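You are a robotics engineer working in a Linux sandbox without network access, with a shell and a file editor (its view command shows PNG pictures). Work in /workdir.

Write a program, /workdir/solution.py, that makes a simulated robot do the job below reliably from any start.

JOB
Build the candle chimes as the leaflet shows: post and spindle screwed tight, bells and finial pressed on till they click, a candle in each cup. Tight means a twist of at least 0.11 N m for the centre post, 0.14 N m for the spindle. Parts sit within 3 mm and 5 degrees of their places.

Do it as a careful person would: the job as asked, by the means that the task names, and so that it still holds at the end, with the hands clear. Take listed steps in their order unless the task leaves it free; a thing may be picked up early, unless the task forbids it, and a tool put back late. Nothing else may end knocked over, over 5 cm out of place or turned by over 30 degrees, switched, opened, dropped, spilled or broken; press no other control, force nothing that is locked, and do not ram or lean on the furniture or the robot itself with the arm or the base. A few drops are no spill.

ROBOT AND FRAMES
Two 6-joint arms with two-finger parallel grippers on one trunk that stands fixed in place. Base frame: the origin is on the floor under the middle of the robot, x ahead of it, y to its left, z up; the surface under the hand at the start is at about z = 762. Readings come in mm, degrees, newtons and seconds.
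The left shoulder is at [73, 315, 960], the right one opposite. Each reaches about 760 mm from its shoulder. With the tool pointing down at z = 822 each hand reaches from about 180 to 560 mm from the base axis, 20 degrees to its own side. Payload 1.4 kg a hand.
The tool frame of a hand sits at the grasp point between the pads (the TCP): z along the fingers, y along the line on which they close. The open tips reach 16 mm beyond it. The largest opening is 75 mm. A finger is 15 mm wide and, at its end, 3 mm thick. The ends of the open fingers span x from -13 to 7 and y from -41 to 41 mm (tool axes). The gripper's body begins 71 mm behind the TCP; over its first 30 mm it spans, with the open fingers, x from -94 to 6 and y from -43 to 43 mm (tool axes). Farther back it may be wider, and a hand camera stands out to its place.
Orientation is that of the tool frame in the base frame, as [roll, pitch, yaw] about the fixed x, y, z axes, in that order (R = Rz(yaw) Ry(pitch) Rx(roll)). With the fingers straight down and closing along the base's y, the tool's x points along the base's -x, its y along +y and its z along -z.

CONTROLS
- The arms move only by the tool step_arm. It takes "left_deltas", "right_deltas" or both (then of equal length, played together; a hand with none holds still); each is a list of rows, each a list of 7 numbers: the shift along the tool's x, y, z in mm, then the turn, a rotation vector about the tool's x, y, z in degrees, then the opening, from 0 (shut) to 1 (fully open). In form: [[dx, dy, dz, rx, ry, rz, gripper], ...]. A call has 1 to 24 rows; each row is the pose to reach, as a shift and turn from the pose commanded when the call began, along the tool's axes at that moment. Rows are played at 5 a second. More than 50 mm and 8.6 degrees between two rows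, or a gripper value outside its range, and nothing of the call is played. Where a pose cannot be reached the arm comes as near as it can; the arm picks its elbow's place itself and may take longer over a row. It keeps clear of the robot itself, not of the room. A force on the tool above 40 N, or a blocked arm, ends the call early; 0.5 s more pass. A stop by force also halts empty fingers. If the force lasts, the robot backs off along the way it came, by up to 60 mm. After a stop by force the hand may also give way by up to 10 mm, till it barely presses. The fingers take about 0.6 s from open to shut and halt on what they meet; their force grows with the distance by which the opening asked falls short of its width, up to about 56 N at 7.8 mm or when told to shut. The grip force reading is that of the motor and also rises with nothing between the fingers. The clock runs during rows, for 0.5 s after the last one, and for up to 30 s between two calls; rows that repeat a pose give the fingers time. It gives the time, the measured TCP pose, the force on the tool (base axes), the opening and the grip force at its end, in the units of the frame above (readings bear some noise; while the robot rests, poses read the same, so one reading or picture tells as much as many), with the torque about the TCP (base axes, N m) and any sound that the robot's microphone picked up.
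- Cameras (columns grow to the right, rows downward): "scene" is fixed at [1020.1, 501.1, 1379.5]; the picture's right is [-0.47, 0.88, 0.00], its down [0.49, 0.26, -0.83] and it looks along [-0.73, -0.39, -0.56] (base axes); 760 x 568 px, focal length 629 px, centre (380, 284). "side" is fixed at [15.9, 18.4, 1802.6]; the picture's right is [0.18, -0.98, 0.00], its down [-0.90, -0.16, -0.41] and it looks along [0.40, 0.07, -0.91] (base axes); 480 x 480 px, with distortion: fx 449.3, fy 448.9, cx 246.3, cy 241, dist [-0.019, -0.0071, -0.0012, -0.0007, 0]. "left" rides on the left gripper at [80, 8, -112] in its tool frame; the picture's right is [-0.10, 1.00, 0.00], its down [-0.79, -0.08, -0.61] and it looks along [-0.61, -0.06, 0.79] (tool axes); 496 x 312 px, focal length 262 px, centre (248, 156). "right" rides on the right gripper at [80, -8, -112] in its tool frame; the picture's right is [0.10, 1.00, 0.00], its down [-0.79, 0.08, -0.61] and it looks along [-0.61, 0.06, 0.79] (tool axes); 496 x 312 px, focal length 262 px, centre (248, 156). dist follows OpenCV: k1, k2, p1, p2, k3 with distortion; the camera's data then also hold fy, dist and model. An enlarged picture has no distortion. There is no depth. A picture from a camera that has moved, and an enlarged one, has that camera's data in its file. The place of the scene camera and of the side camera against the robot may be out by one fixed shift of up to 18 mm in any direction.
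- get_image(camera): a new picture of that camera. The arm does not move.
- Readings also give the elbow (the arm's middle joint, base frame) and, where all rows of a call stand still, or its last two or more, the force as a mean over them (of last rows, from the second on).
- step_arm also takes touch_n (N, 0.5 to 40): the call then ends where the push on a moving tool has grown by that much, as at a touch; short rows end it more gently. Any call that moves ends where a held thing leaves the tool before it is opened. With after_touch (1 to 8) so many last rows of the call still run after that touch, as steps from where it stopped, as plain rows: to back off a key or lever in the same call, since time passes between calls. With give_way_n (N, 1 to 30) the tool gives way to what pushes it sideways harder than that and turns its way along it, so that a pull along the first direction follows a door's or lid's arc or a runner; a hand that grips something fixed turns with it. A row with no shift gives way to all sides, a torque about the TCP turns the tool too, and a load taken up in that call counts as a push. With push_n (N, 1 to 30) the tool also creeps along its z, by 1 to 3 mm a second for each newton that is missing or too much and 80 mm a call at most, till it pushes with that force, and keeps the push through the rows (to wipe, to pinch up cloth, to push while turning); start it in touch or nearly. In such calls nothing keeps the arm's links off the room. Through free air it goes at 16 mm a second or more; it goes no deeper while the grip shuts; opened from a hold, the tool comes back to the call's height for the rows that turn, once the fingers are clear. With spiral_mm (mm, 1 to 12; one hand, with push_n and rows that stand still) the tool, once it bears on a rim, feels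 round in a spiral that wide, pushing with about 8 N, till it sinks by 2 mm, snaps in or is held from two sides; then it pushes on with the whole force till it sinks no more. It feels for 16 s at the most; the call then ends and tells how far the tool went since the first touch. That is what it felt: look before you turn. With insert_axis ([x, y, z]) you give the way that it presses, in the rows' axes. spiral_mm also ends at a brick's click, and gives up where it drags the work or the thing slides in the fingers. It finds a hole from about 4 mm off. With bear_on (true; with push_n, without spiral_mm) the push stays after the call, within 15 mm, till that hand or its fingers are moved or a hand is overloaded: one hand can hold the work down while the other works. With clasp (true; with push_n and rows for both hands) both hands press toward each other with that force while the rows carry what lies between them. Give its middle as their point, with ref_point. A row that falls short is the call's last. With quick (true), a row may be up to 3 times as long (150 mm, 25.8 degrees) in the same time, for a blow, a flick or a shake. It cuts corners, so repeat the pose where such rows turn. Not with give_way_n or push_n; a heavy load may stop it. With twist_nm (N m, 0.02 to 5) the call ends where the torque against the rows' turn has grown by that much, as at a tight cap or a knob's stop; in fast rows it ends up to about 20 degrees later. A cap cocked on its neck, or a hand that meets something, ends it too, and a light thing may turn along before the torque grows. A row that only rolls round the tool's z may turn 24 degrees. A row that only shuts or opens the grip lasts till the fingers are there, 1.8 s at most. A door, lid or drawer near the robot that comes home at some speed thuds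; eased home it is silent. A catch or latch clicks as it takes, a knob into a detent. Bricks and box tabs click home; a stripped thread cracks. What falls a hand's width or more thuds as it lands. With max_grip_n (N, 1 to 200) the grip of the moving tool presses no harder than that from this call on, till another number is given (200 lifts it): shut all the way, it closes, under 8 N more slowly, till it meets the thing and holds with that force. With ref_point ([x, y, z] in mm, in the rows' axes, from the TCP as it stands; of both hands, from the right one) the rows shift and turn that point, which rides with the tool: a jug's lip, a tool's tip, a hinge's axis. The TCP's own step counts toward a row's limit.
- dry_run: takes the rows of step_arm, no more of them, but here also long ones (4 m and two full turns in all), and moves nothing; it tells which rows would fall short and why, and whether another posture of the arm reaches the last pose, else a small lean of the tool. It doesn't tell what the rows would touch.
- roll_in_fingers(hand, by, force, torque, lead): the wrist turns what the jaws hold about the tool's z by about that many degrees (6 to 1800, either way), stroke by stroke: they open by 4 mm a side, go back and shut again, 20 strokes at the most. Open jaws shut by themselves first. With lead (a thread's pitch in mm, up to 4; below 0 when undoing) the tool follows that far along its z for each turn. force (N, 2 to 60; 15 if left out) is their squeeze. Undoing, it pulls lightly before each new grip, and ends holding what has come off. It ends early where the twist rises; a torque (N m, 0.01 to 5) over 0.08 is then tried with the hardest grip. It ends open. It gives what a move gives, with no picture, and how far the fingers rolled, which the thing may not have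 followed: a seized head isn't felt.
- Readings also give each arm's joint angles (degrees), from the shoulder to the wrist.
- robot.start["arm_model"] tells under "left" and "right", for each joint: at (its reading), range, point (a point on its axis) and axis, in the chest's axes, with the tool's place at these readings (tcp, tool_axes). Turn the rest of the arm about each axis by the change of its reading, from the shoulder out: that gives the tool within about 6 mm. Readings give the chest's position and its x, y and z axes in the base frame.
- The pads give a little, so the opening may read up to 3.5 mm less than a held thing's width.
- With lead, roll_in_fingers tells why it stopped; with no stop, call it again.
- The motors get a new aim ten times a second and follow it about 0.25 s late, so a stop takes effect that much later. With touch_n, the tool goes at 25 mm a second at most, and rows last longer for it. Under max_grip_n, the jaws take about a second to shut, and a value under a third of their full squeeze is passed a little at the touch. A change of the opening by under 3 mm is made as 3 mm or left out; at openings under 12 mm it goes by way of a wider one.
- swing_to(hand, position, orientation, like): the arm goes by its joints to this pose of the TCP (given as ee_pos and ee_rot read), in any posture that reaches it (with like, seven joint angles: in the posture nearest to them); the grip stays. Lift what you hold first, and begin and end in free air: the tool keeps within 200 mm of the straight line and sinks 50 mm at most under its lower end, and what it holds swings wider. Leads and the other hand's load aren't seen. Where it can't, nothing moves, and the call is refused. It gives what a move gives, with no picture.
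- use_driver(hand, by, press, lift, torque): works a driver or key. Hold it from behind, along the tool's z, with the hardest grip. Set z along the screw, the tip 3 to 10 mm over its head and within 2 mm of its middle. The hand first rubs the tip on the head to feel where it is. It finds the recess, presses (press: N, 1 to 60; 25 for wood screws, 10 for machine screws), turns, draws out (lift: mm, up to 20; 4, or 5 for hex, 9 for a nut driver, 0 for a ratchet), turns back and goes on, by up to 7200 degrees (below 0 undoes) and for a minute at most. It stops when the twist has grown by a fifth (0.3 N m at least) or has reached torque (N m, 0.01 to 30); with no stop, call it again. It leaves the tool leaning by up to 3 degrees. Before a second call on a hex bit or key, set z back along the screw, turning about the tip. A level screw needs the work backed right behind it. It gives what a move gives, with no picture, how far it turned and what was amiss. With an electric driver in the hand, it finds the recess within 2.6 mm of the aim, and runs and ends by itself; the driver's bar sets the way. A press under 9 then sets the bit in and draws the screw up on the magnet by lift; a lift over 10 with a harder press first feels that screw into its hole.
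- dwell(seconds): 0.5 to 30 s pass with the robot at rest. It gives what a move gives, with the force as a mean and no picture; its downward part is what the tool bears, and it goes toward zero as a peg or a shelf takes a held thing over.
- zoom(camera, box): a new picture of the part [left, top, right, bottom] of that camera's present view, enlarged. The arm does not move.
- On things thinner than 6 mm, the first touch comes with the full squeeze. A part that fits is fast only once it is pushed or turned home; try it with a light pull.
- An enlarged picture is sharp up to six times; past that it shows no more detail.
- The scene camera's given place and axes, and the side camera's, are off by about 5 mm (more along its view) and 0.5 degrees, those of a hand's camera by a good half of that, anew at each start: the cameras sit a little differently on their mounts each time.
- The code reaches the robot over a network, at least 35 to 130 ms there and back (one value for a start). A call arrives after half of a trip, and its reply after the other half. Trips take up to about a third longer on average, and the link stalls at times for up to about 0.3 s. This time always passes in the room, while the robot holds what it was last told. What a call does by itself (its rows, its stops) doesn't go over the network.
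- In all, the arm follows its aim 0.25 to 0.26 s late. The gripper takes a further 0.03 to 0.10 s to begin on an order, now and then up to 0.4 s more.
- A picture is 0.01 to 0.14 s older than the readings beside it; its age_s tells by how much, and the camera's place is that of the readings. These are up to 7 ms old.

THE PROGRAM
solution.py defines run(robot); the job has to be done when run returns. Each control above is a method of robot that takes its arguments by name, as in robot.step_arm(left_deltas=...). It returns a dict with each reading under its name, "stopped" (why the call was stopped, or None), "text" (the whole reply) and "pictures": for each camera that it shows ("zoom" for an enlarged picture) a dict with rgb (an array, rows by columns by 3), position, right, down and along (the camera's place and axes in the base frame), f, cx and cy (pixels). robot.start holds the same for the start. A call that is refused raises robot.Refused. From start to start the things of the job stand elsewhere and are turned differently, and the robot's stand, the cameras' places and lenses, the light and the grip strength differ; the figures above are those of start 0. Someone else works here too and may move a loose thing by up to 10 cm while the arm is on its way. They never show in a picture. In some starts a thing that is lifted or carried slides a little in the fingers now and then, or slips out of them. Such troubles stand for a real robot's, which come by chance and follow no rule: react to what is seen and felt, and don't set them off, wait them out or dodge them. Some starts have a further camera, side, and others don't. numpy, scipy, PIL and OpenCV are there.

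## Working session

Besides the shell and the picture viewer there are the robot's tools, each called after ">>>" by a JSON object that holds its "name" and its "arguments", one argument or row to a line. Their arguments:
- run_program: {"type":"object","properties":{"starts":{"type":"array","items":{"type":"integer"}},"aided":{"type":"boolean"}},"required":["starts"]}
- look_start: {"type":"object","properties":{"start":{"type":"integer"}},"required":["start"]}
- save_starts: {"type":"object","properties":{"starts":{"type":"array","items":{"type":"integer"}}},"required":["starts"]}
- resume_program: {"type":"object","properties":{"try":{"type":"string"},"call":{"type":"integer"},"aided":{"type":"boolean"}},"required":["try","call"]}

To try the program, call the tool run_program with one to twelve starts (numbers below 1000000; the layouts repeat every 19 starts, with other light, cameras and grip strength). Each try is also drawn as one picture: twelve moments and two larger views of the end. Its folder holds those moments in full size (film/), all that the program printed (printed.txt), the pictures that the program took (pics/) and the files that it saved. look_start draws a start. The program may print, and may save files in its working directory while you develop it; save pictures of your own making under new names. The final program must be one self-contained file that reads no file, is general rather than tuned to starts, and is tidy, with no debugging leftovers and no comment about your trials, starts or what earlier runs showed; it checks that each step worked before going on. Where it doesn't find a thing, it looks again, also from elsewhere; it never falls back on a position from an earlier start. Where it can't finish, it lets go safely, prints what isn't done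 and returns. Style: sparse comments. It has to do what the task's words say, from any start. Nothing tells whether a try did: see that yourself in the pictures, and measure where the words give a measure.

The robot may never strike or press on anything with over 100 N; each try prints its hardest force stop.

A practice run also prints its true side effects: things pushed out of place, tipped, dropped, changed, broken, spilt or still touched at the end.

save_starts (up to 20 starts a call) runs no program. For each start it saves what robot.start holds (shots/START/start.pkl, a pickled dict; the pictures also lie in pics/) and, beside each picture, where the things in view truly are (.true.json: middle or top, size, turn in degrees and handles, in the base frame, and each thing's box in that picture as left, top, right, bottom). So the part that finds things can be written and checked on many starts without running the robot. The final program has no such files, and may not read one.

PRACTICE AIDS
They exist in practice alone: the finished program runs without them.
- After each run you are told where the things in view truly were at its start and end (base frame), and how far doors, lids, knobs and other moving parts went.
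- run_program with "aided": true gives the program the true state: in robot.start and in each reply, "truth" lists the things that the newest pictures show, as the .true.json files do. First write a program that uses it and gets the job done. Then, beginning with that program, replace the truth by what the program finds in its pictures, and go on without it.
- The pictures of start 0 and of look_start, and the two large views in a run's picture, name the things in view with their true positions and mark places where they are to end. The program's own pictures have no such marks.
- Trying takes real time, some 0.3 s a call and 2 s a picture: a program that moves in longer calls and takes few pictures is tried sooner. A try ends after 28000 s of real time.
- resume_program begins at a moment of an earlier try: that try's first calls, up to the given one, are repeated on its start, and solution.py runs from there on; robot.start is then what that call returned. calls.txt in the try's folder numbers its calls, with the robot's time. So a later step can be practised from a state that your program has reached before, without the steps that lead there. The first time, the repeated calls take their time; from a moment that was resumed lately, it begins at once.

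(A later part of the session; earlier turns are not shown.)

```bash
cd /workdir && cat src/parts.py src/belief.py dev.py
```

```text
CUP_RADIUS, PEG_RADIUS, STRIKER_RADIUS = 55.4, 58.2, 35.0
PAD = np.array([-1.5, 0.0, 7.5])
STAND = np.array([[-80.0, -435.0, 798.0], [163.0, 435.0, 858.0]])


def octagon(corner, z):
    return [level(22.5 + 45 * k) * corner + UP * z for k in range(8)]


def make_shapes():
    """Each part stands on z = 0 with its axis along z."""
    base = Shape(7).turned([(0, 1.5), (78, 1.5), (78, 7.3), (74, 9.3), (18, 9.3), (12, 21.6), (2.9, 21.6), (2.9, 32.2),
                            (2, 33.2), (0, 33.2)], BRASS).turned([(66, 0), (66, 1.5)], DARK, drawn=False)
    for k in range(4):
        base.turned([(12, 9.3), (10.4, 9.3), (10.4, 27.5), (8.6, 27.5), (6.8, 25.3), (6.8, 9.3)], BRASS,
                    level(45 + 90 * k)[:2] * CUP_RADIUS)
    post = Shape().turned([(0, 0), (12, 0), (12, 3), (8, 14), (5.8, 14), (5.8, 68.4)], BRASS)
    post.convex(octagon(6.2, 67.4) + octagon(10.6, 71.4) + octagon(10.6, 95) + octagon(6.4, 101.2), BRASS)
    post.turned([(6, 101.2), (8, 115.2), (2.9, 115.2), (2.9, 136), (2, 137), (0, 137)], BRASS)
    arm = Shape(4).turned([(0, 0), (9, 0), (9, 11.8), (3.4, 11.8), (3.4, 0)], BRASS)
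    for s in (1, -1):
        arm.box((s * 8.4, -6.6, 0), (s * 66, 6.6, 3.7), BRASS)
        arm.turned([(6, 3.7), (4.3, 3.7), (4.3, 16), (2.3, 16), (2.3, 24.4), (1.3, 26.4), (0, 26.4)], BRASS,
                   (s * PEG_RADIUS, 0))
    wheel = Shape().turned([(0, 50), (8, 50), (8, 78.2), (2.5, 78.2), (2.5, 87), (1.3, 89), (0, 89)], BRASS)
    vane = np.array([(x, s * y, z) for x, y in ((7, 1.5), (54.5, 16.2), (62.2, 15.2), (64.2, 11.2))
                     for s in (1, -1) for z in (-0.5, 0.5)]) @ rot([np.radians(25), 0, 0]).T
    for k in range(9):
        wheel.convex(vane @ yaw_rot(40 * k).T + UP * 52, BRASS)
    for k in range(3):
        wheel.turned([(0, 0), (2, 0), (3.6, 3), (3.6, 5.5), (1, 9), (1, 51)], BRASS, level(120 * k)[:2] * STRIKER_RADIUS)
    spindle = Shape(4).convex(octagon(11.3, 0) + octagon(11.3, 16), BRASS).turned([(9.9, 16), (2.5, 21)], BRASS)
    spindle.turned([(2, 21), (2, 75.8), (0.3, 80)], STEEL)
    finial = Shape(4).turned([(0, 0), (8, 0), (8, 12.2), (9.5, 18.2), (8.6, 24), (6.3, 30), (3.5, 36), (0.3, 41.8)], BRASS)
    bell = Shape().turned([(0, 0), (17, 0), (16.2, 4), (13.6, 9), (11.2, 13), (7, 15.8), (7, 27), (4, 30), (0, 30)], STEEL)
    candle = Shape().turned([(0, 0), (5.6, 0), (6.1, 20), (6.1, 89.5), (4.5, 96.5), (1.5, 100), (0, 100)], WAX)
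    candle.scatter([UP * 107])
    rack = Shape(9).box((-95, -23.5, 0), (95, 23.5, 26), WOOD)
    leaflet = Shape(20).convex([(x, y, z) for x in (-210, 210) for y, z in ((-96, 0), (-93, 0), (54, 265), (57, 264))], PAPER)
    leaflet.convex([(x, y, z) for x in (-200, 200) for y, z in ((-90, 0), (96, 0), (10, 175))], PAPER, drawn=False)
    return dict(base=base, post=post, arm=arm, wheel=wheel, spindle=spindle, finial=finial, bell=bell, candle=candle,
                rack=rack, leaflet=leaflet)


def make_finger(side):
    """Sections along z: front x, back x, inner y, outer y at the front and at the back."""
    sections = [[(front, side * inner, z), (front, side * t1, z), (back, side * inner, z), (back, side * t2, z)]
                for z, front, back, inner, t1, t2 in ((14.3, 5.9, -6.7, 0, 2.5, 2.6), (-13.4, 6.9, -29.4, 0, 6.6, 9),
                                                      (-37, 7, -57, 0, 16.5, 17), (-47, 7, -101, 0, 20.7, 21),
                                                      (-64, 7, -101, 0, 26, 22))]
    finger = Shape(9)
    for k in range(4):
        finger.convex(sections[k] + sections[k + 1], DARK, drawn=k < 2)
    finger.lines = finger.lines[~np.isclose(finger.lines[:, 2], finger.lines[:, 5]) | (finger.lines[:, 2] > 0)]
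    finger.lines[:, 12] = 0
    return finger


def make_palm(camera_y):
    palm = Shape(16).box((-94, -52, -90), (7, 52, -65), DARK, False).box((-78, -34, -200), (-12, 34, -90), DARK, False)
    return palm.box((-12, -8, -134), (80, 8, -116), DARK, False).box(
        (72, camera_y - 16, -142), (104, camera_y + 16, -104), DARK, False)


def make_link(a, b, across, width):
    along = unit(b - a)
    ends = (a - along * width, b + along * width)
    return Shape(22).convex([p + (across * s + np.cross(along, across) * t) * width
                             for p in ends for s in (1, -1) for t in (1, -1)], DARK, False)
class Node:
    """A pose relative to its parent. Its six errors are a shift (mm) and a turn (rad) in the parent's axes."""

    def __init__(self, T, parent=None, shape=None, name=""):
        self.T, self.parent, self.shape, self.name, self.slot = T.copy(), parent, shape, name, None

    def world(self):
        return self.T if self.parent is None else self.parent.world() @ self.T

    def chain(self):
        return [self] + ([] if self.parent is None else self.parent.chain())

    def middle(self):
        return apply(self.world(), (self.shape.corners.min(0) + self.shape.corners.max(0)) / 2)

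    def nudge(self, x):
        self.T = pose(self.T[:3, 3] + x[:3], rot(x[3:]) @ self.T[:3, :3])

    def twists(self):
        """How each error moves the node: velocity at the origin and turn, in base axes."""
        R = np.eye(3) if self.parent is None else self.parent.world()[:3, :3]
        return np.block([[R, skew(self.world()[:3, 3]) @ R], [0 * R, R]])


def doubt(shift, turn):
    return np.diag(np.r_[np.ones(3) * shift, np.radians(np.ones(3) * turn)] ** 2)


def at_frame(T):
    """Turns a twist in base axes into the shift and turn of the frame T, in its own axes."""
    R = T[:3, :3].T
    return np.block([[R, -R @ skew(T[:3, 3])], [0 * R, R]])


class Belief:
    """One Gaussian over the poses of the cameras, the arms and the parts."""

    def __init__(self):
        self.nodes, self.P = [], np.zeros((0, 0))

    def add(self, node, cov):
        node.slot = slice(len(self.P), len(self.P) + 6)
        self.nodes.append(node)
        self.P = np.pad(self.P, (0, 6))
        self.P[node.slot, node.slot] = cov
        return node

    def save(self):
        return self.P.copy(), [dict(vars(n)) for n in self.nodes]

    def restore(self, saved):
        self.P = saved[0].copy()
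        for node, state in zip(self.nodes, saved[1]):
            vars(node).update(state)

    def relative(self, a, b=None):
        """How all errors move a against b."""
        M = np.zeros((6, len(self.P)))
        for end, sign in ((a, 1), (b, -1)):
            for node in end.chain() if end else []:
                if node.slot is not None:
                    M[:, node.slot] += sign * node.twists()
        return M

    def spread(self, a, b, T):
        M = at_frame(T) @ self.relative(a, b)
        return M @ self.P @ M.T

    def shift(self, x):
        for node in self.nodes:
            if x[node.slot].any():
                node.nudge(x[node.slot])

    def measure(self, M, error, sigma):
        K = self.P @ M.T @ np.linalg.inv(M @ self.P @ M.T + np.diag(np.square(sigma)))
        self.shift(K @ error)
        self.P = self.P - K @ M @ self.P
        self.P = (self.P + self.P.T) / 2

    def loosen(self, node, cov, T=None):
        """Add doubt, given at the frame T (the node's own if left out)."""
        A = np.linalg.inv(at_frame(node.world() if T is None else T) @ node.twists())
        self.P[node.slot, node.slot] += A @ cov @ A.T

    def fade(self, node, keep, cov):
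        self.P[node.slot] *= keep
        self.P[:, node.slot] *= keep
        self.P[node.slot, node.slot] += (1 - keep ** 2) * cov

    def put(self, node, T, cov, parent=None):
        node.T, node.parent = T.copy(), parent
        self.fade(node, 0.0, cov)

    def hand_over(self, node, parent):
        M, T = self.relative(node, parent), node.world()
        node.T, node.parent = T if parent is None else inv(parent.world()) @ T, parent
        F = np.eye(len(self.P))
        F[node.slot] = np.linalg.solve(node.twists(), M)
        self.P = F @ self.P @ F.T

    def tie(self, node, other, T, sigma):
        """Take it as measured that the node is at T in the other's frame, in those of T's axes that have a sigma."""
        sigma = np.array(sigma, float) * np.r_[1, 1, 1, np.radians([1, 1, 1])]
        aim = T if other is None else other.world() @ T
        off = inv(aim) @ node.world()
        rows = np.isfinite(sigma)
        error = -np.r_[off[:3, 3], rotvec(off[:3, :3])]
        frame = pose(node.world()[:3, 3], aim[:3, :3])
        self.measure((at_frame(frame) @ self.relative(node, other))[rows], error[rows], sigma[rows])
import pickle as _pk, sys as _sys, types as _ty, os as _os, time as _time, traceback as _tb
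np.set_printoptions(suppress=True,linewidth=200,precision=1)
_LOG=open('log.txt','w')
_OPEN=[None]
def say(*a,key=None):
    if key is None or key!=_OPEN[0]: print(file=_LOG); key and print(key,end=' ',file=_LOG)
    _OPEN[0]=key; print(*a,end=' ',file=_LOG,flush=True)
_DUMP=open('calls.pkl','wb'); _N=[0]; _T=[0.]
def _short(a): return ' '.join(('%s=%s'%(k[:6],v) if not k.endswith('deltas') else '%s%d %.1fmm %.1fd g%.0f'%(k[0].upper(),len(v),np.linalg.norm(v[-1][:3]),np.linalg.norm(v[-1][3:6]),75*v[-1][6])) for k,v in a.items() if k not in('box','insert_axis','position','orientation','like') and v is not None)
_call=Cell.call
def _c(s,name,**a):
    try: r=_call(s,name,**a)
    except Trouble as e: say('  REFUSED',name,e); raise
    _N[0]+=1
    if 'truth' in r: s.truth=r['truth']
    if name not in('zoom','get_image'): _pk.dump((_N[0],name,a,{k:v for k,v in r.items() if k not in('pictures','truth')}),_DUMP); _DUMP.flush()
    if name=='dry_run':
        if 'fall short' in r['text']: say('  #%d dry_run'%_N[0],r['text'][:260].replace('\n',' '))
    elif name not in('zoom','get_image'):
        h=[x for x in s.arms if x.name+'_deltas' in a or a.get('hand')==x.name]
        x=h[0] if h else s.arms[1]; _T[0]=r['time_s']
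        std={'stops so far','time_s','stopped','text','pictures','truth','chest position','chest axes'}
        extra={k:v for k,v in r.items() if k not in std and not k.startswith('stopped') and not k.startswith(('left_','right_')) and 'joints allow' not in k}
        say('  #%d t%.0f %s > %.1f %.1f %.1f F%.0f,%.0f,%.0f M%.2f op%.1f sq%.0f %s %s'%(_N[0],r['time_s'],_short(a),*x.tool()[:3,3],*x.force,x.torque[2],x.opening,x.squeeze,(r['stopped'] or '').replace('stopped in ','').replace(' hand)',')')[:90],extra or ''))
    return r
Cell.call=_c
_reg=register
def register(belief,view,body,bodies):
    before=inv(view.camera.world())@body.world(); t=_reg(belief,view,body,bodies)
    if not hasattr(view,'im'):
        view.im=np.ascontiguousarray(view.rgb[...,::-1]).copy(); view.n=_N[0]; view.k=0
    if t is not None:
        uv=view.pixels(apply(body.world(),t.local))[0]
        for p,k,o in zip(uv,t.agreement(),t.outer):
            c=((0,255,0) if o else (255,255,0)) if k>.4 else ((0,0,255) if o else (255,0,255))
            cv2.circle(view.im,tuple(np.round(p*8).astype(int)),6,c,-1,cv2.LINE_AA,3)
        d=gap(before,inv(view.camera.world())@body.world())
        view.k+=1; cv2.putText(view.im,'%s %.2f s%.1f'%(body.name,t.support(),t.surprise),(2,11*view.k),0,.38,(255,0,0))
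        say('%s %.0f%s/%.1f'%(body.name[:4],100*t.support(),'!%.0f'%t.surprise if t.surprise>3 else '',d[0]),key='   @%d %s:'%(view.n,view.camera.name))
    cv2.imwrite('v%04d_%s.jpg'%(view.n,view.camera.name),view.im,[1,88])
    return t
def _wrap(cls,name,before=None,after=None):
    f=getattr(cls,name)
    def g(s,*a,**k):
        if before: before(s,*a,**k)
        t=_time.process_time(); r=f(s,*a,**k)
        if after: after(s,r,_time.process_time()-t,*a,**k)
        return r
    setattr(cls,name,g)
def _gd(G):
    z=G[:3,2]; return 'lean %.0f toward %.0f'%(180-tilt(G),heading(G[:3,1])-90)
def _off(T): return '%.1f,%.1f,%.1f tilt %.1f yaw %.0f'%(*T[:3,3],tilt(T),heading(T[:3,0]))
_wrap(Chart,'guesses',after=lambda s,r,t,fam,*a: say(' guess %s %s cpu%.1f'%(fam[0].name,'%.2f at %s'%(r[0][0],r[0][1][:3,3]) if r else None,t)))
_wrap(Finder,'confirm',after=lambda s,r,t,ch,p,*a: say(' confirm',p.name,r,p.middle() if r else ''))
_wrap(Finder,'chart',after=lambda s,r,t,c: (say(' chart',c,'@%d'%_N[0]),cv2.imwrite('c%04d_%s.jpg'%(_N[0],c),r.view.rgb[...,::-1],[1,90])))
_wrap(Cell,'route',after=lambda s,r,t,a,g,m: (r is None or len(r)>2 or t>1) and say(' route',a.name,r and len(r),'cpu%.1f'%t))
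_wrap(Job,'lean',after=lambda s,r,t,p: say(' LEAN',p.name,'%.1f'%r))
_wrap(Finder,'sweep',before=lambda s,t: say('SWEEP',t))
_wrap(Handler,'choose',after=lambda s,r,t,*o: say(' OPTION cpu%.0f:'%t,r and '%.0f %s %s'%(r[0],r[1].name,[(_gd(T),T[:3,3]) for T,_ in r.stops])))
for _n in('take','grasp','move','put_aside','release','check','approach'): _wrap(Handler,_n,before=lambda s,*a,_n=_n,**k: say('-- %s'%_n,*[x.name for x in a if hasattr(x,'name')]))
for _n in('enter','start_thread','screw','press','stays','tighten','trace','inspect'): _wrap(Job,_n,before=lambda s,*a,_n=_n,**k: say('-- %s'%_n,*[x.name for x in a if hasattr(x,'name')]))
_wrap(Handler,'lift',after=lambda s,r,t,a,p,G: say(' in hand',_off(G@p.T)))
_wrap(Handler,'refit',after=lambda s,r,t,a: say(' REFIT',r,a.held.name,'pad in part %s cpu%.1f'%(apply(inv(a.held.T),PAD),t),'lean %.0f'%(180-tilt(inv(a.held.T)))))
_wrap(Job,'hover',after=lambda s,r,t,a,h,l,z: say(' hover',_off(offset(a.held,h,l))))
_wrap(Handler,'sink',after=lambda s,r,t,a,h,l: say(' sunk',_off(offset(a.held,h,l))))
_wrap(Job,'tighten',after=lambda s,r,t,*a: say(' tight',r))
_wrap(Job,'verify',after=lambda s,r,t,a,p,spot,z: say(' VERIFIED',p.name,_off(offset(p,s.holder(p),pose([*spot,z])))))
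_wrap(Job,'recover',before=lambda s,e: say('TROUBLE',repr(e),'t%.0f #%d'%(_T[0],_N[0]),' <'.join('%s:%d'%(f.name,f.lineno) for f in _tb.extract_tb(e.__traceback__)[::-1] if f.name!='g')))
_NAMES={'chime base':'base','centre post':'post','bell arm':'arm','vane wheel':'wheel','spindle':'spindle','flame finial':'finial','bell':'bell','chime candle':'candle','candle rack':'rack','leaflet':'leaflet'}
def tell(s,names=None):
    for o in getattr(s,'truth',None) or []:
        n=_NAMES.get(o['name'])
        if n and (names is None or n in names): say('%s %d,%d,%d y%d t%d f%d;'%(n,*o['centre'],o['yaw'],o['tilt'],o['foot_top_z'][0]),key='    TRUE')
def state(s):
    for p in s.things: say('%s %d,%d,%d y%d t%d;'%(p.name,*p.middle(),heading(p.world()[:3,0]),tilt(p.world())),key='BELIEF')
_mod=_ty.ModuleType('devmod'); _sys.modules['devmod']=_mod
def _register_types():
    for k,v in list(globals().items()):
        if isinstance(v,type) and v.__module__ in(__name__,'builtins','devmod') and v.__qualname__==k and k[0]!='_':
            try: v.__module__='devmod'; setattr(_mod,k,v)
            except TypeError: pass
def checkpoint(s,tag,extra=None):
    _register_types()
    r=s.robot; s.robot=None; fr=s.frames; s.frames={k:copy.copy(v) for k,v in fr.items()}
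    for v in s.frames.values(): v.rgb=v.colour=v.tint=None
    _pk.dump((_N[0],s,extra),open('ck_%s.pkl'%tag,'wb')); s.robot=r; s.frames=fr; say('CHECKPOINT',tag,'call',_N[0],'t%.0f cpu%.0f'%(_T[0],_time.process_time()))
def resume(robot,path):
    _register_types()
    _N[0],s,extra=_pk.load(open(path,'rb')); s.robot=robot; s.shapes=make_shapes()
    for b in s.parts: b.shape=s.shapes[b.name]
    s.stand.shape=Shape(20).box(*STAND, DARK, False).box((-40, -40, 858), (40, 40, 1500), DARK, False); vars(s).setdefault('cups',{}); [vars(a).setdefault('refused',[]) for a in s.arms]
    if 'left_ee_pos' in robot.start:
        for a in s.arms: a.read(robot.start)
    return s,extra
RESUME=None; NO_SIDE=lambda st: False; UNTIL=99; HOOK=None; _STEPS=[]; _SEEN=set()
class _Enough(Exception): pass
def _before(s,st):
    k=[x.text for x in _STEPS].index(st.text)
    if k not in _SEEN: _SEEN.add(k); state(s); checkpoint(s,str(k),(k,[x.spot for x in _STEPS]))
    if k>=UNTIL: raise _Enough()
    say('STEP',k,st.text)
_wrap(Job,'perform',before=_before)
def run(robot):
    try:
        if RESUME:
            job,(k0,spots)=resume(robot,RESUME)
        else:
            if NO_SIDE(robot.start): robot.start['pictures'].pop('side',None); say('NO SIDE')
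            job=Job(robot); job.survey(); spots=None
        _STEPS[:]=job.steps()
        if spots is not None: _STEPS[:]=[st._replace(spot=c) for st,c in zip(_STEPS,spots)]
        if HOOK: HOOK(job)
        job.build(_STEPS)
        say('DONE'); state(job)
    except _Enough: pass
    except Trouble as e:
        say('STOPPED',repr(e),_tb.format_exc()); print('stopped',e)
    except Exception:
        say('CRASH',_tb.format_exc()); print('crash',_tb.format_exc()[-300:]); return
    job.withdraw(); import resource; say('END t%.0f cpu%.0f MB%d'%(_T[0],_time.process_time(),resource.getrusage(0).ru_maxrss/1024))
_wrap(Job,'verify',after=lambda s,r,t,a,p,spot,z: tell(s,[p.name]))
_wrap(Job,'recover',after=lambda s,r,t,e: (tell(s),state(s)))
```

>>> {"name": "run_program", "arguments": {
  "starts": [53,59,68,38,41,42,44,46]
}}

```text
start 53: the program ran to its end; ended at 1292 s after 1021 calls; force stops 0; side effects: none; picture: runs/029_start53/film.png
truly, at the start (base frame, mm): chime base middle [374.0, 3.0, 779.0], turned 41.0 degrees; chime candle middle [502.0, 298.0, 818.0], turned -82.0 degrees; chime candle middle [509.0, 253.0, 818.0], turned -82.0 degrees; chime candle middle [515.0, 208.0, 818.0], turned -82.0 degrees; chime candle middle [521.0, 164.0, 818.0], turned -82.0 degrees; bell arm middle [298.0, -298.0, 775.0], turned 126.0 degrees; vane wheel middle [479.0, -266.0, 806.0], turned 88.0 degrees; centre post middle [430.0, -143.0, 830.0], turned -100.0 degrees; spindle middle [354.0, -182.0, 773.0], turned -105.0 degrees; bell middle [428.0, 172.0, 777.0], turned 40.0 degrees; bell middle [300.0, 229.0, 777.0], turned -55.0 degrees; flame finial middle [364.0, 232.0, 771.0], turned 68.0 degrees; candle rack middle [512.0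, 231.0, 775.0], turned -82.0 degrees; leaflet middle [682.0, -144.0, 895.0], turned -95.0 degrees
truly, at the end (base frame, mm): chime base middle [374.0, 3.0, 779.0], turned 41.0 degrees; chime candle middle [378.0, 58.0, 822.0], turned -142.0 degrees; chime candle middle [318.0, 7.0, 822.0], turned 39.0 degrees; chime candle middle [430.0, -2.0, 822.0], turned -102.0 degrees; chime candle middle [369.0, -53.0, 822.0], turned -138.0 degrees; bell arm middle [374.0, 3.0, 912.0], turned -141.0 degrees; vane wheel middle [374.0, 3.0, 963.0], turned 119.0 degrees; centre post middle [374.0, 3.0, 853.0], turned -71.0 degrees; spindle middle [374.0, 3.0, 951.0], turned 171.0 degrees; bell middle [419.0, 39.0, 921.0], turned 46.0 degrees; bell middle [329.0, -34.0, 921.0], turned -75.0 degrees; flame finial middle [374.0, 3.0, 1018.0], turned 139.0 degrees; travel candle middle [70.0, -570.0, 758.0], turned -168.0 degrees; tea light box middle [80.0, -670.0, 757.0], turned 178.0 degrees; votive box middle [-35.0, -570.0, 761.0], turned 176.0 degrees; candle rack middle [518.0, 232.0, 775.0], turned -85.0 degrees

start 59: the program ran to its end; ended at 1273 s after 976 calls; force stops 0; side effects: none; picture: runs/029_start59/film.png
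truly, at the start (base frame, mm): chime base middle [311.0, 26.0, 779.0], turned -85.0 degrees; chime candle middle [291.0, 319.0, 818.0], turned -87.0 degrees; chime candle middle [293.0, 274.0, 818.0], turned -87.0 degrees; chime candle middle [295.0, 229.0, 818.0], turned -87.0 degrees; chime candle middle [297.0, 184.0, 818.0], turned -87.0 degrees; bell arm middle [202.0, -203.0, 775.0], turned -83.0 degrees; vane wheel middle [384.0, -224.0, 806.0], turned 112.0 degrees; centre post middle [336.0, -90.0, 830.0], turned -105.0 degrees; spindle middle [463.0, -3.0, 773.0], turned -142.0 degrees; bell middle [361.0, 393.0, 777.0], turned -21.0 degrees; bell middle [486.0, 495.0, 777.0], turned -176.0 degrees; flame finial middle [272.0, 396.0, 771.0], turned 22.0 degrees; candle rack middle [294.0, 251.0, 775.0], turned -87.0 degrees; leaflet middle [620.0, 14.0, 895.0], turned -85.0 degrees
truly, at the end (base frame, mm): chime base middle [311.0, 26.0, 779.0], turned -86.0 degrees; chime candle middle [269.0, 63.0, 822.0], turned 103.0 degrees; chime candle middle [348.0, 68.0, 822.0], turned -74.0 degrees; chime candle middle [274.0, -16.0, 822.0], turned -156.0 degrees; chime candle middle [353.0, -10.0, 822.0], turned -96.0 degrees; bell arm middle [311.0, 26.0, 912.0], turned -175.0 degrees; vane wheel middle [311.0, 26.0, 963.0], turned 159.0 degrees; centre post middle [311.0, 26.0, 853.0], turned -106.0 degrees; spindle middle [311.0, 26.0, 951.0], turned -94.0 degrees; bell middle [369.0, 31.0, 921.0], turned -91.0 degrees; bell middle [253.0, 20.0, 921.0], turned 112.0 degrees; flame finial middle [311.0, 26.0, 1018.0], turned 158.0 degrees; candle rack middle [293.0, 251.0, 775.0], turned -87.0 degrees

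start 68: the program ran to its end; ended at 1314 s after 1033 calls; force stops 0; side effects: none; picture: runs/029_start68/film.png
truly, at the start (base frame, mm): chime base middle [303.0, 69.0, 779.0], turned 87.0 degrees; chime candle middle [380.0, 357.0, 818.0], turned -90.0 degrees; chime candle middle [380.0, 312.0, 818.0], turned -90.0 degrees; chime candle middle [380.0, 267.0, 818.0], turned -90.0 degrees; chime candle middle [380.0, 222.0, 818.0], turned -90.0 degrees; bell arm middle [202.0, -241.0, 775.0], turned -100.0 degrees; vane wheel middle [335.0, -252.0, 806.0], turned 162.0 degrees; centre post middle [269.0, -97.0, 830.0], turned -62.0 degrees; spindle middle [176.0, -49.0, 773.0], turned -147.0 degrees; bell middle [232.0, 199.0, 777.0], turned -149.0 degrees; bell middle [219.0, 347.0, 777.0], turned -105.0 degrees; flame finial middle [453.0, 270.0, 771.0], turned 84.0 degrees; candle rack middle [380.0, 290.0, 775.0], turned -90.0 degrees; leaflet middle [585.0, -163.0, 895.0], turned -73.0 degrees
truly, at the end (base frame, mm): chime base middle [304.0, 69.0, 779.0], turned 87.0 degrees; chime candle middle [267.0, 111.0, 822.0], turned -86.0 degrees; chime candle middle [348.0, 107.0, 822.0], turned -85.0 degrees; chime candle middle [262.0, 32.0, 822.0], turned -162.0 degrees; chime candle middle [341.0, 28.0, 822.0], turned -123.0 degrees; bell arm middle [304.0, 69.0, 912.0], turned -94.0 degrees; vane wheel middle [303.0, 70.0, 963.0], turned -177.0 degrees; centre post middle [304.0, 69.0, 853.0], turned -50.0 degrees; spindle middle [304.0, 69.0, 951.0], turned -150.0 degrees; bell middle [308.0, 127.0, 921.0], turned 180.0 degrees; bell middle [300.0, 12.0, 921.0], turned -133.0 degrees; flame finial middle [303.0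, 70.0, 1018.0], turned 131.0 degrees; candle rack middle [380.0, 290.0, 775.0], turned -90.0 degrees; travel candle middle [-30.0, -570.0, 758.0], turned -168.0 degrees; flapjack middle [473.0, 744.0, 779.0], turned -171.0 degrees; flapjack middle [506.0, 750.0, 779.0], turned -171.0 degrees

start 38: the program ran to its end; ended at 1407 s after 1104 calls; force stops 0; side effects: none; picture: runs/029_start38/film.png
truly, at the start (base frame, mm): chime base middle [395.0, 82.0, 779.0], turned 172.0 degrees; chime candle middle [421.0, 399.0, 818.0], turned -74.0 degrees; chime candle middle [433.0, 356.0, 818.0], turned -74.0 degrees; chime candle middle [446.0, 312.0, 818.0], turned -74.0 degrees; chime candle middle [459.0, 269.0, 818.0], turned -74.0 degrees; bell arm middle [316.0, -45.0, 775.0], turned 3.0 degrees; vane wheel middle [454.0, -249.0, 806.0], turned 93.0 degrees; centre post middle [447.0, -90.0, 830.0], turned -113.0 degrees; spindle middle [296.0, -197.0, 773.0], turned -92.0 degrees; bell middle [277.0, 417.0, 777.0], turned 88.0 degrees; bell middle [247.0, 166.0, 777.0], turned 32.0 degrees; flame finial middle [379.0, 467.0, 771.0], turned -7.0 degrees; candle rack middle [440.0, 334.0, 775.0], turned -74.0 degrees; leaflet middle [661.0, 81.0, 895.0], turned -107.0 degrees
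truly, at the end (base frame, mm): chime base middle [396.0, 82.0, 779.0], turned 171.0 degrees; chime candle middle [363.0, 128.0, 822.0], turned 59.0 degrees; chime candle middle [441.0, 114.0, 822.0], turned -61.0 degrees; chime candle middle [351.0, 50.0, 822.0], turned -120.0 degrees; chime candle middle [428.0, 37.0, 822.0], turned -120.0 degrees; bell arm middle [396.0, 82.0, 912.0], turned -9.0 degrees; vane wheel middle [395.0, 82.0, 963.0], turned 120.0 degrees; centre post middle [396.0, 82.0, 853.0], turned -111.0 degrees; spindle middle [396.0, 82.0, 951.0], turned -102.0 degrees; bell middle [339.0, 91.0, 921.0], turned 37.0 degrees; bell middle [453.0, 73.0, 921.0], turned 66.0 degrees; flame finial middle [397.0, 81.0, 1018.0], turned 147.0 degrees; candle rack middle [439.0, 334.0, 775.0], turned -74.0 degrees; tea light box middle [30.0, -620.0, 757.0], turned 178.0 degrees; matchbox middle [-85.0, -620.0, 749.0], turned -174.0 degrees

start 41: the program ran to its end; ended at 1410 s after 1116 calls; force stops 0; side effects: none; picture: runs/029_start41/film.png
truly, at the start (base frame, mm): chime base middle [348.0, 30.0, 779.0], turned -79.0 degrees; chime candle middle [375.0, 436.0, 818.0], turned -87.0 degrees; chime candle middle [378.0, 391.0, 818.0], turned -87.0 degrees; chime candle middle [380.0, 346.0, 818.0], turned -87.0 degrees; chime candle middle [383.0, 302.0, 818.0], turned -87.0 degrees; bell arm middle [198.0, -165.0, 775.0], turned -104.0 degrees; vane wheel middle [317.0, -227.0, 806.0], turned -100.0 degrees; centre post middle [345.0, -112.0, 830.0], turned -64.0 degrees; spindle middle [340.0, 198.0, 773.0], turned 75.0 degrees; bell middle [558.0, 354.0, 777.0], turned -163.0 degrees; bell middle [290.0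, 421.0, 777.0], turned 144.0 degrees; flame finial middle [246.0, 209.0, 771.0], turned -2.0 degrees; candle rack middle [379.0, 369.0, 775.0], turned -87.0 degrees; leaflet middle [607.0, 50.0, 895.0], turned -77.0 degrees
truly, at the end (base frame, mm): chime base middle [329.0, 8.0, 779.0], turned -83.0 degrees; chime candle middle [286.0, 42.0, 822.0], turned 64.0 degrees; chime candle middle [364.0, 52.0, 822.0], turned -11.0 degrees; chime candle middle [293.0, -37.0, 822.0], turned 149.0 degrees; chime candle middle [373.0, -26.0, 822.0], turned -134.0 degrees; bell arm middle [330.0, 7.0, 912.0], turned 7.0 degrees; vane wheel middle [330.0, 8.0, 963.0], turned -91.0 degrees; centre post middle [329.0, 8.0, 853.0], turned -166.0 degrees; spindle middle [329.0, 8.0, 951.0], turned 9.0 degrees; bell middle [272.0, 1.0, 921.0], turned 142.0 degrees; bell middle [387.0, 14.0, 921.0], turned 51.0 degrees; flame finial middle [330.0, 8.0, 1018.0], turned 133.0 degrees; candle rack middle [378.0, 369.0, 775.0], turned -87.0 degrees; travel candle middle [-30.0, -520.0, 758.0], turned -168.0 degrees; tea light box middle [-20.0, -620.0, 757.0], turned 178.0 degrees; flapjack middle [473.0, 794.0, 779.0], turned -170.0 degrees

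start 42: the program ran to its end; ended at 1245 s after 996 calls; force stops 0; side effects: none; picture: runs/029_start42/film.png
truly, at the start (base frame, mm): chime base middle [303.0, 36.0, 779.0], turned -99.0 degrees; chime candle middle [453.0, 273.0, 818.0], turned -90.0 degrees; chime candle middle [453.0, 228.0, 818.0], turned -90.0 degrees; chime candle middle [453.0, 183.0, 818.0], turned -90.0 degrees; chime candle middle [453.0, 138.0, 818.0], turned -90.0 degrees; bell arm middle [268.0, -178.0, 775.0], turned 147.0 degrees; vane wheel middle [273.0, -310.0, 806.0], turned -86.0 degrees; centre post middle [490.0, -121.0, 830.0], turned -93.0 degrees; spindle middle [458.0, -40.0, 773.0], turned 125.0 degrees; bell middle [363.0, 233.0, 777.0], turned -156.0 degrees; bell middle [482.0, 64.0, 777.0], turned -26.0 degrees; flame finial middle [239.0, 181.0, 771.0], turned 54.0 degrees; candle rack middle [453.0, 206.0, 775.0], turned -90.0 degrees; leaflet middle [646.0, -168.0, 895.0], turned -83.0 degrees
truly, at the end (base frame, mm): chime base middle [303.0, 37.0, 779.0], turned -100.0 degrees; chime candle middle [271.0, 82.0, 822.0], turned 40.0 degrees; chime candle middle [348.0, 69.0, 822.0], turned -20.0 degrees; chime candle middle [257.0, 5.0, 822.0], turned -122.0 degrees; chime candle middle [335.0, -9.0, 822.0], turned -119.0 degrees; bell arm middle [302.0, 37.0, 912.0], turned 170.0 degrees; vane wheel middle [302.0, 37.0, 963.0], turned -61.0 degrees; centre post middle [303.0, 37.0, 853.0], turned -52.0 degrees; spindle middle [303.0, 37.0, 951.0], turned -159.0 degrees; bell middle [359.0, 26.0, 921.0], turned 174.0 degrees; bell middle [245.0, 47.0, 921.0], turned -62.0 degrees; flame finial middle [302.0, 36.0, 1018.0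], turned 157.0 degrees; travel candle middle [20.0, -620.0, 758.0], turned -168.0 degrees; candle rack middle [451.0, 206.0, 775.0], turned -90.0 degrees; flapjack middle [523.0, 694.0, 779.0], turned -171.0 degrees; votive box middle [-85.0, -620.0, 761.0], turned 176.0 degrees

start 44: the program ran to its end; ended at 1294 s after 1049 calls; force stops 0; side effects: none; picture: runs/029_start44/film.png
truly, at the start (base frame, mm): chime base middle [362.0, 102.0, 779.0], turned -32.0 degrees; chime candle middle [488.0, 429.0, 818.0], turned -74.0 degrees; chime candle middle [501.0, 386.0, 818.0], turned -74.0 degrees; chime candle middle [514.0, 342.0, 818.0], turned -74.0 degrees; chime candle middle [526.0, 299.0, 818.0], turned -74.0 degrees; bell arm middle [310.0, -207.0, 775.0], turned -85.0 degrees; vane wheel middle [446.0, -169.0, 806.0], turned -82.0 degrees; centre post middle [418.0, -45.0, 830.0], turned -114.0 degrees; spindle middle [281.0, -82.0, 773.0], turned -9.0 degrees; bell middle [286.0, 350.0, 777.0], turned -62.0 degrees; bell middle [349.0, 395.0, 777.0], turned -99.0 degrees; flame finial middle [339.0, 269.0, 771.0], turned 139.0 degrees; candle rack middle [507.0, 364.0, 775.0], turned -74.0 degrees
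truly, at the end (base frame, mm): chime base middle [362.0, 103.0, 779.0], turned -32.0 degrees; chime candle middle [350.0, 157.0, 822.0], turned -125.0 degrees; chime candle middle [416.0, 115.0, 822.0], turned -124.0 degrees; chime candle middle [308.0, 91.0, 822.0], turned -123.0 degrees; chime candle middle [375.0, 48.0, 822.0], turned -123.0 degrees; bell arm middle [362.0, 103.0, 912.0], turned -33.0 degrees; vane wheel middle [362.0, 103.0, 963.0], turned -67.0 degrees; centre post middle [362.0, 103.0, 853.0], turned -94.0 degrees; spindle middle [362.0, 103.0, 951.0], turned -156.0 degrees; bell middle [314.0, 135.0, 921.0], turned -113.0 degrees; bell middle [411.0, 71.0, 921.0], turned -148.0 degrees; flame finial middle [362.0, 103.0, 1018.0], turned 173.0 degrees; travel candle middle [20.0, -520.0, 758.0], turned -168.0 degrees; candle rack middle [506.0, 364.0, 775.0], turned -74.0 degrees; votive box middle [-85.0, -520.0, 761.0], turned 176.0 degrees

start 46: the program ran to its end; ended at 1427 s after 1123 calls; force stops 0; side effects: none; picture: runs/029_start46/film.png
truly, at the start (base frame, mm): chime base middle [414.0, 86.0, 779.0], turned 144.0 degrees; chime candle middle [461.0, 418.0, 818.0], turned -76.0 degrees; chime candle middle [472.0, 374.0, 818.0], turned -76.0 degrees; chime candle middle [483.0, 331.0, 818.0], turned -76.0 degrees; chime candle middle [494.0, 287.0, 818.0], turned -76.0 degrees; bell arm middle [287.0, -198.0, 775.0], turned 67.0 degrees; vane wheel middle [463.0, -157.0, 806.0], turned -167.0 degrees; centre post middle [308.0, -66.0, 830.0], turned -105.0 degrees; spindle middle [248.0, -1.0, 773.0], turned -127.0 degrees; bell middle [351.0, 501.0, 777.0], turned -30.0 degrees; bell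 middle [363.0, 233.0, 777.0], turned -151.0 degrees; flame finial middle [245.0, 478.0, 771.0], turned -137.0 degrees; candle rack middle [478.0, 353.0, 775.0], turned -76.0 degrees; leaflet middle [657.0, 82.0, 895.0], turned -89.0 degrees
truly, at the end (base frame, mm): chime base middle [414.0, 86.0, 779.0], turned 144.0 degrees; chime candle middle [405.0, 141.0, 822.0], turned 33.0 degrees; chime candle middle [359.0, 77.0, 822.0], turned -148.0 degrees; chime candle middle [469.0, 94.0, 822.0], turned -107.0 degrees; chime candle middle [422.0, 31.0, 822.0], turned -88.0 degrees; bell arm middle [414.0, 85.0, 912.0], turned 139.0 degrees; vane wheel middle [414.0, 86.0, 963.0], turned -137.0 degrees; centre post middle [414.0, 86.0, 853.0], turned -98.0 degrees; spindle middle [414.0, 86.0, 951.0], turned 114.0 degrees; bell middle [371.0, 124.0, 921.0], turned -108.0 degrees; bell middle [458.0, 47.0, 921.0], turned -170.0 degrees; flame finial middle [414.0, 86.0, 1018.0], turned 133.0 degrees; travel candle middle [20.0, -520.0, 758.0], turned -168.0 degrees; candle rack middle [477.0, 352.0, 775.0], turned -77.0 degrees; votive box middle [-85.0, -520.0, 761.0], turned 176.0 degrees; matchbox middle [-85.0, -620.0, 749.0], turned -174.0 degrees
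```

```bash
cd /workdir && cp -r src src_v5 && for d in runs/029_*; do echo "== $d"; grep -E "^(NO SIDE|TROUBLE|STOPPED|CRASH|END|SWEEP|DONE)" $d/log.txt | cut -c1-220; grep -c REFIT $d/log.txt; grep "LEAN" $d/log.txt | tail -4 | tr '\n' ' '; echo; grep -o "'heard': '[^']*'" $d/log.txt | sort | uniq -c | tr '\n' ' '; echo; done; df -h /workdir | tail -1; du -sh runs
```

```text
== runs/029_start38
NO SIDE 
SWEEP 0 
TROUBLE Trouble('the arm lies askew') t603 #467 place_arm:1968 <perform:2170 <build:2195 
TROUBLE Trouble('the arm lies askew') t656 #525 place_arm:1968 <perform:2170 <build:2195 
TROUBLE Slipped('the spindle has slipped') t725 #596 command:887 <play:911 <rise:1020 <lift:1723 <take:1762 <bring:1879 <start_thread:1984 <screw_on:2099 <perform:2170 <build:2195 
DONE 
END t1407 cpu139 MB387 
1
 LEAN candle 0.3   LEAN candle 0.5   LEAN candle 0.2   LEAN candle 1.2  
      3 'heard': 'snap' 
== runs/029_start41
NO SIDE 
SWEEP 0 
TROUBLE Slipped('the post has slipped') t106 #64 command:887 <play:911 <rise:1020 <lift:1723 <take:1762 <bring:1879 <start_thread:1984 <screw_on:2099 <perform:2170 <build:2195 
TROUBLE Trouble("the candle doesn't sit right") t560 #421 verify:1901 <leave:1893 <place:1905 <place_candle:1951 <perform:2170 <build:2195 
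TROUBLE Trouble("the spindle doesn't sit right") t736 #592 verify:1901 <leave:1893 <start_thread:1992 <screw_on:2099 <perform:2170 <build:2195 
TROUBLE Trouble("the spindle doesn't sit right") t813 #670 verify:1901 <leave:1893 <start_thread:1992 <screw_on:2099 <perform:2170 <build:2195 
TROUBLE Lost("the bell isn't where it was") t1126 #842 check:1665 <approach:1684 <grasp:1705 <lift:1722 <take:1762 <bring:1879 <press_on:2089 <perform:2170 <build:2195 
DONE 
END t1410 cpu149 MB388 
1
 LEAN candle 0.8   LEAN candle 0.6   LEAN candle 0.2   LEAN candle 0.5  
      3 'heard': 'snap' 
== runs/029_start42
SWEEP 0 
TROUBLE Trouble('the arm lies askew') t553 #441 place_arm:1968 <perform:2170 <build:2195 
DONE 
END t1245 cpu140 MB426 
0
 LEAN candle 0.3   LEAN candle 0.7   LEAN candle 0.3   LEAN candle 0.3  
      3 'heard': 'snap' 
== runs/029_start44
NO SIDE 
SWEEP 0 
DONE 
END t1294 cpu156 MB389 
0
 LEAN candle 1.7   LEAN candle 0.5   LEAN candle 0.1   LEAN candle 0.3  
      3 'heard': 'snap' 
== runs/029_start46
NO SIDE 
SWEEP 0 
TROUBLE Trouble('the arm lies askew') t636 #496 place_arm:1968 <perform:2170 <build:2195 
TROUBLE Trouble('the arm lies askew') t684 #547 place_arm:1968 <perform:2170 <build:2195 
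DONE 
END t1427 cpu140 MB384 
0
 LEAN candle 0.8   LEAN candle 0.2   LEAN candle 0.9   LEAN candle 0.5  
      3 'heard': 'snap' 
== runs/029_start53
SWEEP 0 
DONE 
END t1292 cpu138 MB426 
0
 LEAN candle 0.1   LEAN candle 1.5   LEAN candle 0.2   LEAN candle 0.2  
      3 'heard': 'snap' 
== runs/029_start59
SWEEP 0 
DONE 
END t1273 cpu130 MB412 
0
 LEAN candle 0.4   LEAN candle 0.7   LEAN candle 0.5   LEAN candle 0.8  
      3 'heard': 'snap' 
== runs/029_start68
NO SIDE 
SWEEP 0 
DONE 
END t1314 cpu148 MB389 
2
 LEAN candle 0.3   LEAN candle 0.5   LEAN candle 4.2   LEAN candle 0.1  
      3 'heard': 'snap' 
/dev/vda        252G   11G   71G  13% /
8.0G	runs
```

View /workdir/runs/029_start41/film.png

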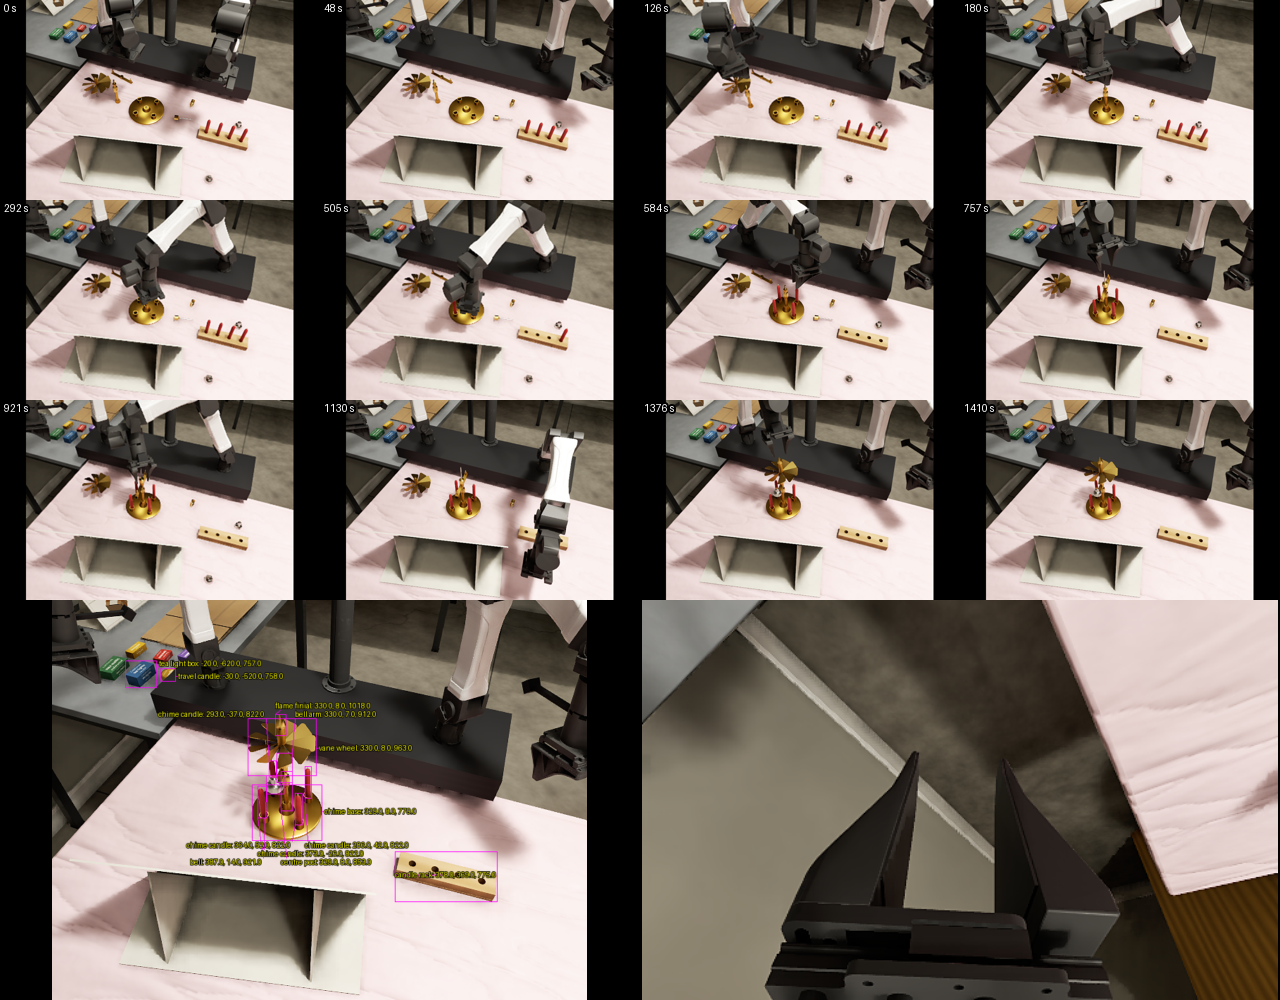

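```bash
cd /workdir && cat tools/tr.sh; tools/tr.sh 029_start41 1 14 40 | cut -c1-260
```

```text
#!/bin/bash
# tr.sh run k before after : log around the k-th TROUBLE
L=runs/$1/log.txt; n=$(grep -n "^TROUBLE" $L | sed -n "$2p" | cut -d: -f1); sed -n "$((n-$3)),$((n+$4))p" $L | grep -v "^BELIEF" | cut -c1-${5:-170}
  #52 t92 R9 108.9mm 48.8d g44 > 342.8 -122.1 928.4 F0,1,1 M0.06 op44.2 sq0   
-- check right post 
   @53 right: fing 97/0.1 fing 97/0.0 post 71/5.7 post 72/5.8 base 86/1.6 
   @54 scene: post 84/0.1 
   @55 scene: base 81/0.0 rack 93/0.1 whee 80/0.0 spin 79/0.0 fini 72/0.0 bell 69/0.0 bell 70/0.0 
  #56 t96 R10 71.4mm 1.1d g44 touch_=18 > 339.8 -122.5 862.2 F2,2,0 M-0.04 op44.2 sq0   
   @57 right: fing 80/0.1 fing 81/0.0 post 70/2.0 post 72/2.1 base 82/0.3 
  #58 t98 R3 14.1mm 0.2d g44 touch_=18 > 341.7 -121.3 847.8 F0,1,-0 M0.00 op44.2 sq0   
   @59 right: fing 73/0.1 fing 73/0.0 post 68/0.9 post 75/1.2 
  #60 t100 R2 2.4mm 0.2d g44 > 340.8 -121.5 845.9 F-2,-0,-0 M0.02 op44.2 sq0   
  #61 t100 R2 0.9mm 0.1d g44 > 341.0 -121.5 845.9 F-1,-2,-0 M-0.01 op44.2 sq0   
  #62 t101 R2 0.8mm 0.1d g44 > 340.3 -120.4 846.0 F-0,-1,0 M-0.01 op44.2 sq0   
  #63 t104 R3 0.0mm 0.0d g0 max_gr=25 > 339.2 -120.9 845.5 F-0,0,0 M0.05 op20.5 sq20   
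  #64 t106 R6 46.5mm 0.3d g0 > 339.0 -122.4 888.2 F-5,-4,-2 M-0.06 op15.4 sq23   
TROUBLE Slipped('the post has slipped') t106 #64 command:887 <play:911 <rise:1020 <lift:1723 <take:1762 <bring:1879 <start_thread:1984 <screw_on:2099 <perform:2170 <build
  #65 t107 L3 2.5mm 0.6d g75 > 247.3 462.1 984.5 F0,0,0 M0.01 op74.9 sq0   
  #66 t108 R3 3.3mm 0.4d g0 > 339.7 -121.4 888.7 F1,1,-0 M-0.02 op15.4 sq22   
 chart right @67 
   @67 right: post 74!4/4.0 post 37/3.8 post 50/1.4 post 41/3.0 
 REFIT False post pad in part [-0.7 -0.7 76.1] cpu0.7 lean 0 
-- put_aside right 
  #68 t114 R17 45.5mm 90.1d g0 > 377.0 -129.4 889.5 F-4,-0,-2 M0.05 op15.4 sq22   
   @69 right: fing 67/0.0 fing 53/0.1 post 13/1.2 post 23/11.9 
  #70 t116 R6 39.3mm 0.3d g0 touch_=18 > 373.7 -129.7 887.6 F-2,-2,1 M0.05 op15.4 sq22 row 5 (right): the force on the tool changed by as much as was asked; the commanded
  #71 t117 hand=right > 374.0 -129.9 886.7 F1,1,-1 M0.00 op15.4 sq22   
  #72 t118 R4 5.5mm 1.1d g0 > 374.7 -130.1 886.3 F-2,-1,1 M0.01 op15.4 sq22   
  #73 t120 R5 4.6mm 0.2d g0 > 375.2 -130.2 885.9 F-2,-1,2 M0.03 op15.4 sq22   
  #74 t122 R6 5.4mm 0.3d g0 > 375.2 -130.1 885.1 F-0,-0,6 M-0.01 op15.4 sq23   
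 sunk -1.0,-3.2,39.4 tilt 0.5 yaw -0 
-- release right 
  #75 t122 R1 8.3mm 0.6d g0 > 374.7 -129.8 886.6 F5,3,2 M0.02 op15.4 sq22   
  #76 t124 R3 0.0mm 0.0d g36 > 374.9 -129.9 886.1 F1,1,0 M0.01 op36.2 sq0   
  #77 t126 R10 90.2mm 0.3d g36 > 374.3 -130.8 969.6 F-1,-0,0 M-0.03 op36.2 sq0   
-- check right post 
   @78 right: post 57!4/14.9 post 51/15.1 whee 67/6.9 
   @79 scene: post 84/0.9 
   @80 scene: base 81/0.0 rack 93/0.0 whee 79/0.0 arm 81/0.0 spin 80/0.0 fini 72/0.0 bell 61/0.0 bell 69/0.0 
STEP 0 post screwed tight 
-- start_thread post 
-- take post 
 OPTION cpu1: 97 right [('lean 0 toward 48', array([ 371.1, -137.5,  847.1])), ('lean 0 toward 45', array([340.1,  23.4, 873.1]))] 
-- grasp right post 
-- approach right post 
  #85 t129 R1 0.0mm 0.0d g44 > 373.2 -125.1 966.8 F1,-0,-0 M0.00 op44.2 sq0   
  #86 t133 R16 44.5mm 83.7d g44 > 372.7 -139.3 931.0 F0,0,1 M-0.03 op44.2 sq0   
-- check right post 
   @87 right: fing 68/0.1 fing 94/0.0 post 70/1.0 post 70/0.9 base 83/0.6 
   @88 scene: post 85/0.1 
   @89 scene: base 81/0.0 rack 93/0.0 spin 81/0.0 fini 73/0.0 bell 65/0.0 bell 69/0.0 
  #90 t137 R10 68.8mm 0.3d g44 touch_=18 > 371.4 -137.4 864.0 F-0,-0,0 M0.01 op44.2 sq0   
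   @91 right: fing 79/0.1 fing 81/0.0 post 72/1.5 base 85/0.4 
  #92 t139 R4 15.6mm 0.2d g44 touch_=18 > 371.5 -138.7 849.4 F-4,-3,1 M-0.06 op44.2 sq0   
   @93 right: fing 70/0.1 fing 73/0.0 post 71/1.1 post 71/1.2 
  #94 t140 R2 2.6mm 0.3d g44 > 370.0 -136.8 847.3 F1,-0,1 M0.05 op44.2 sq0   
```

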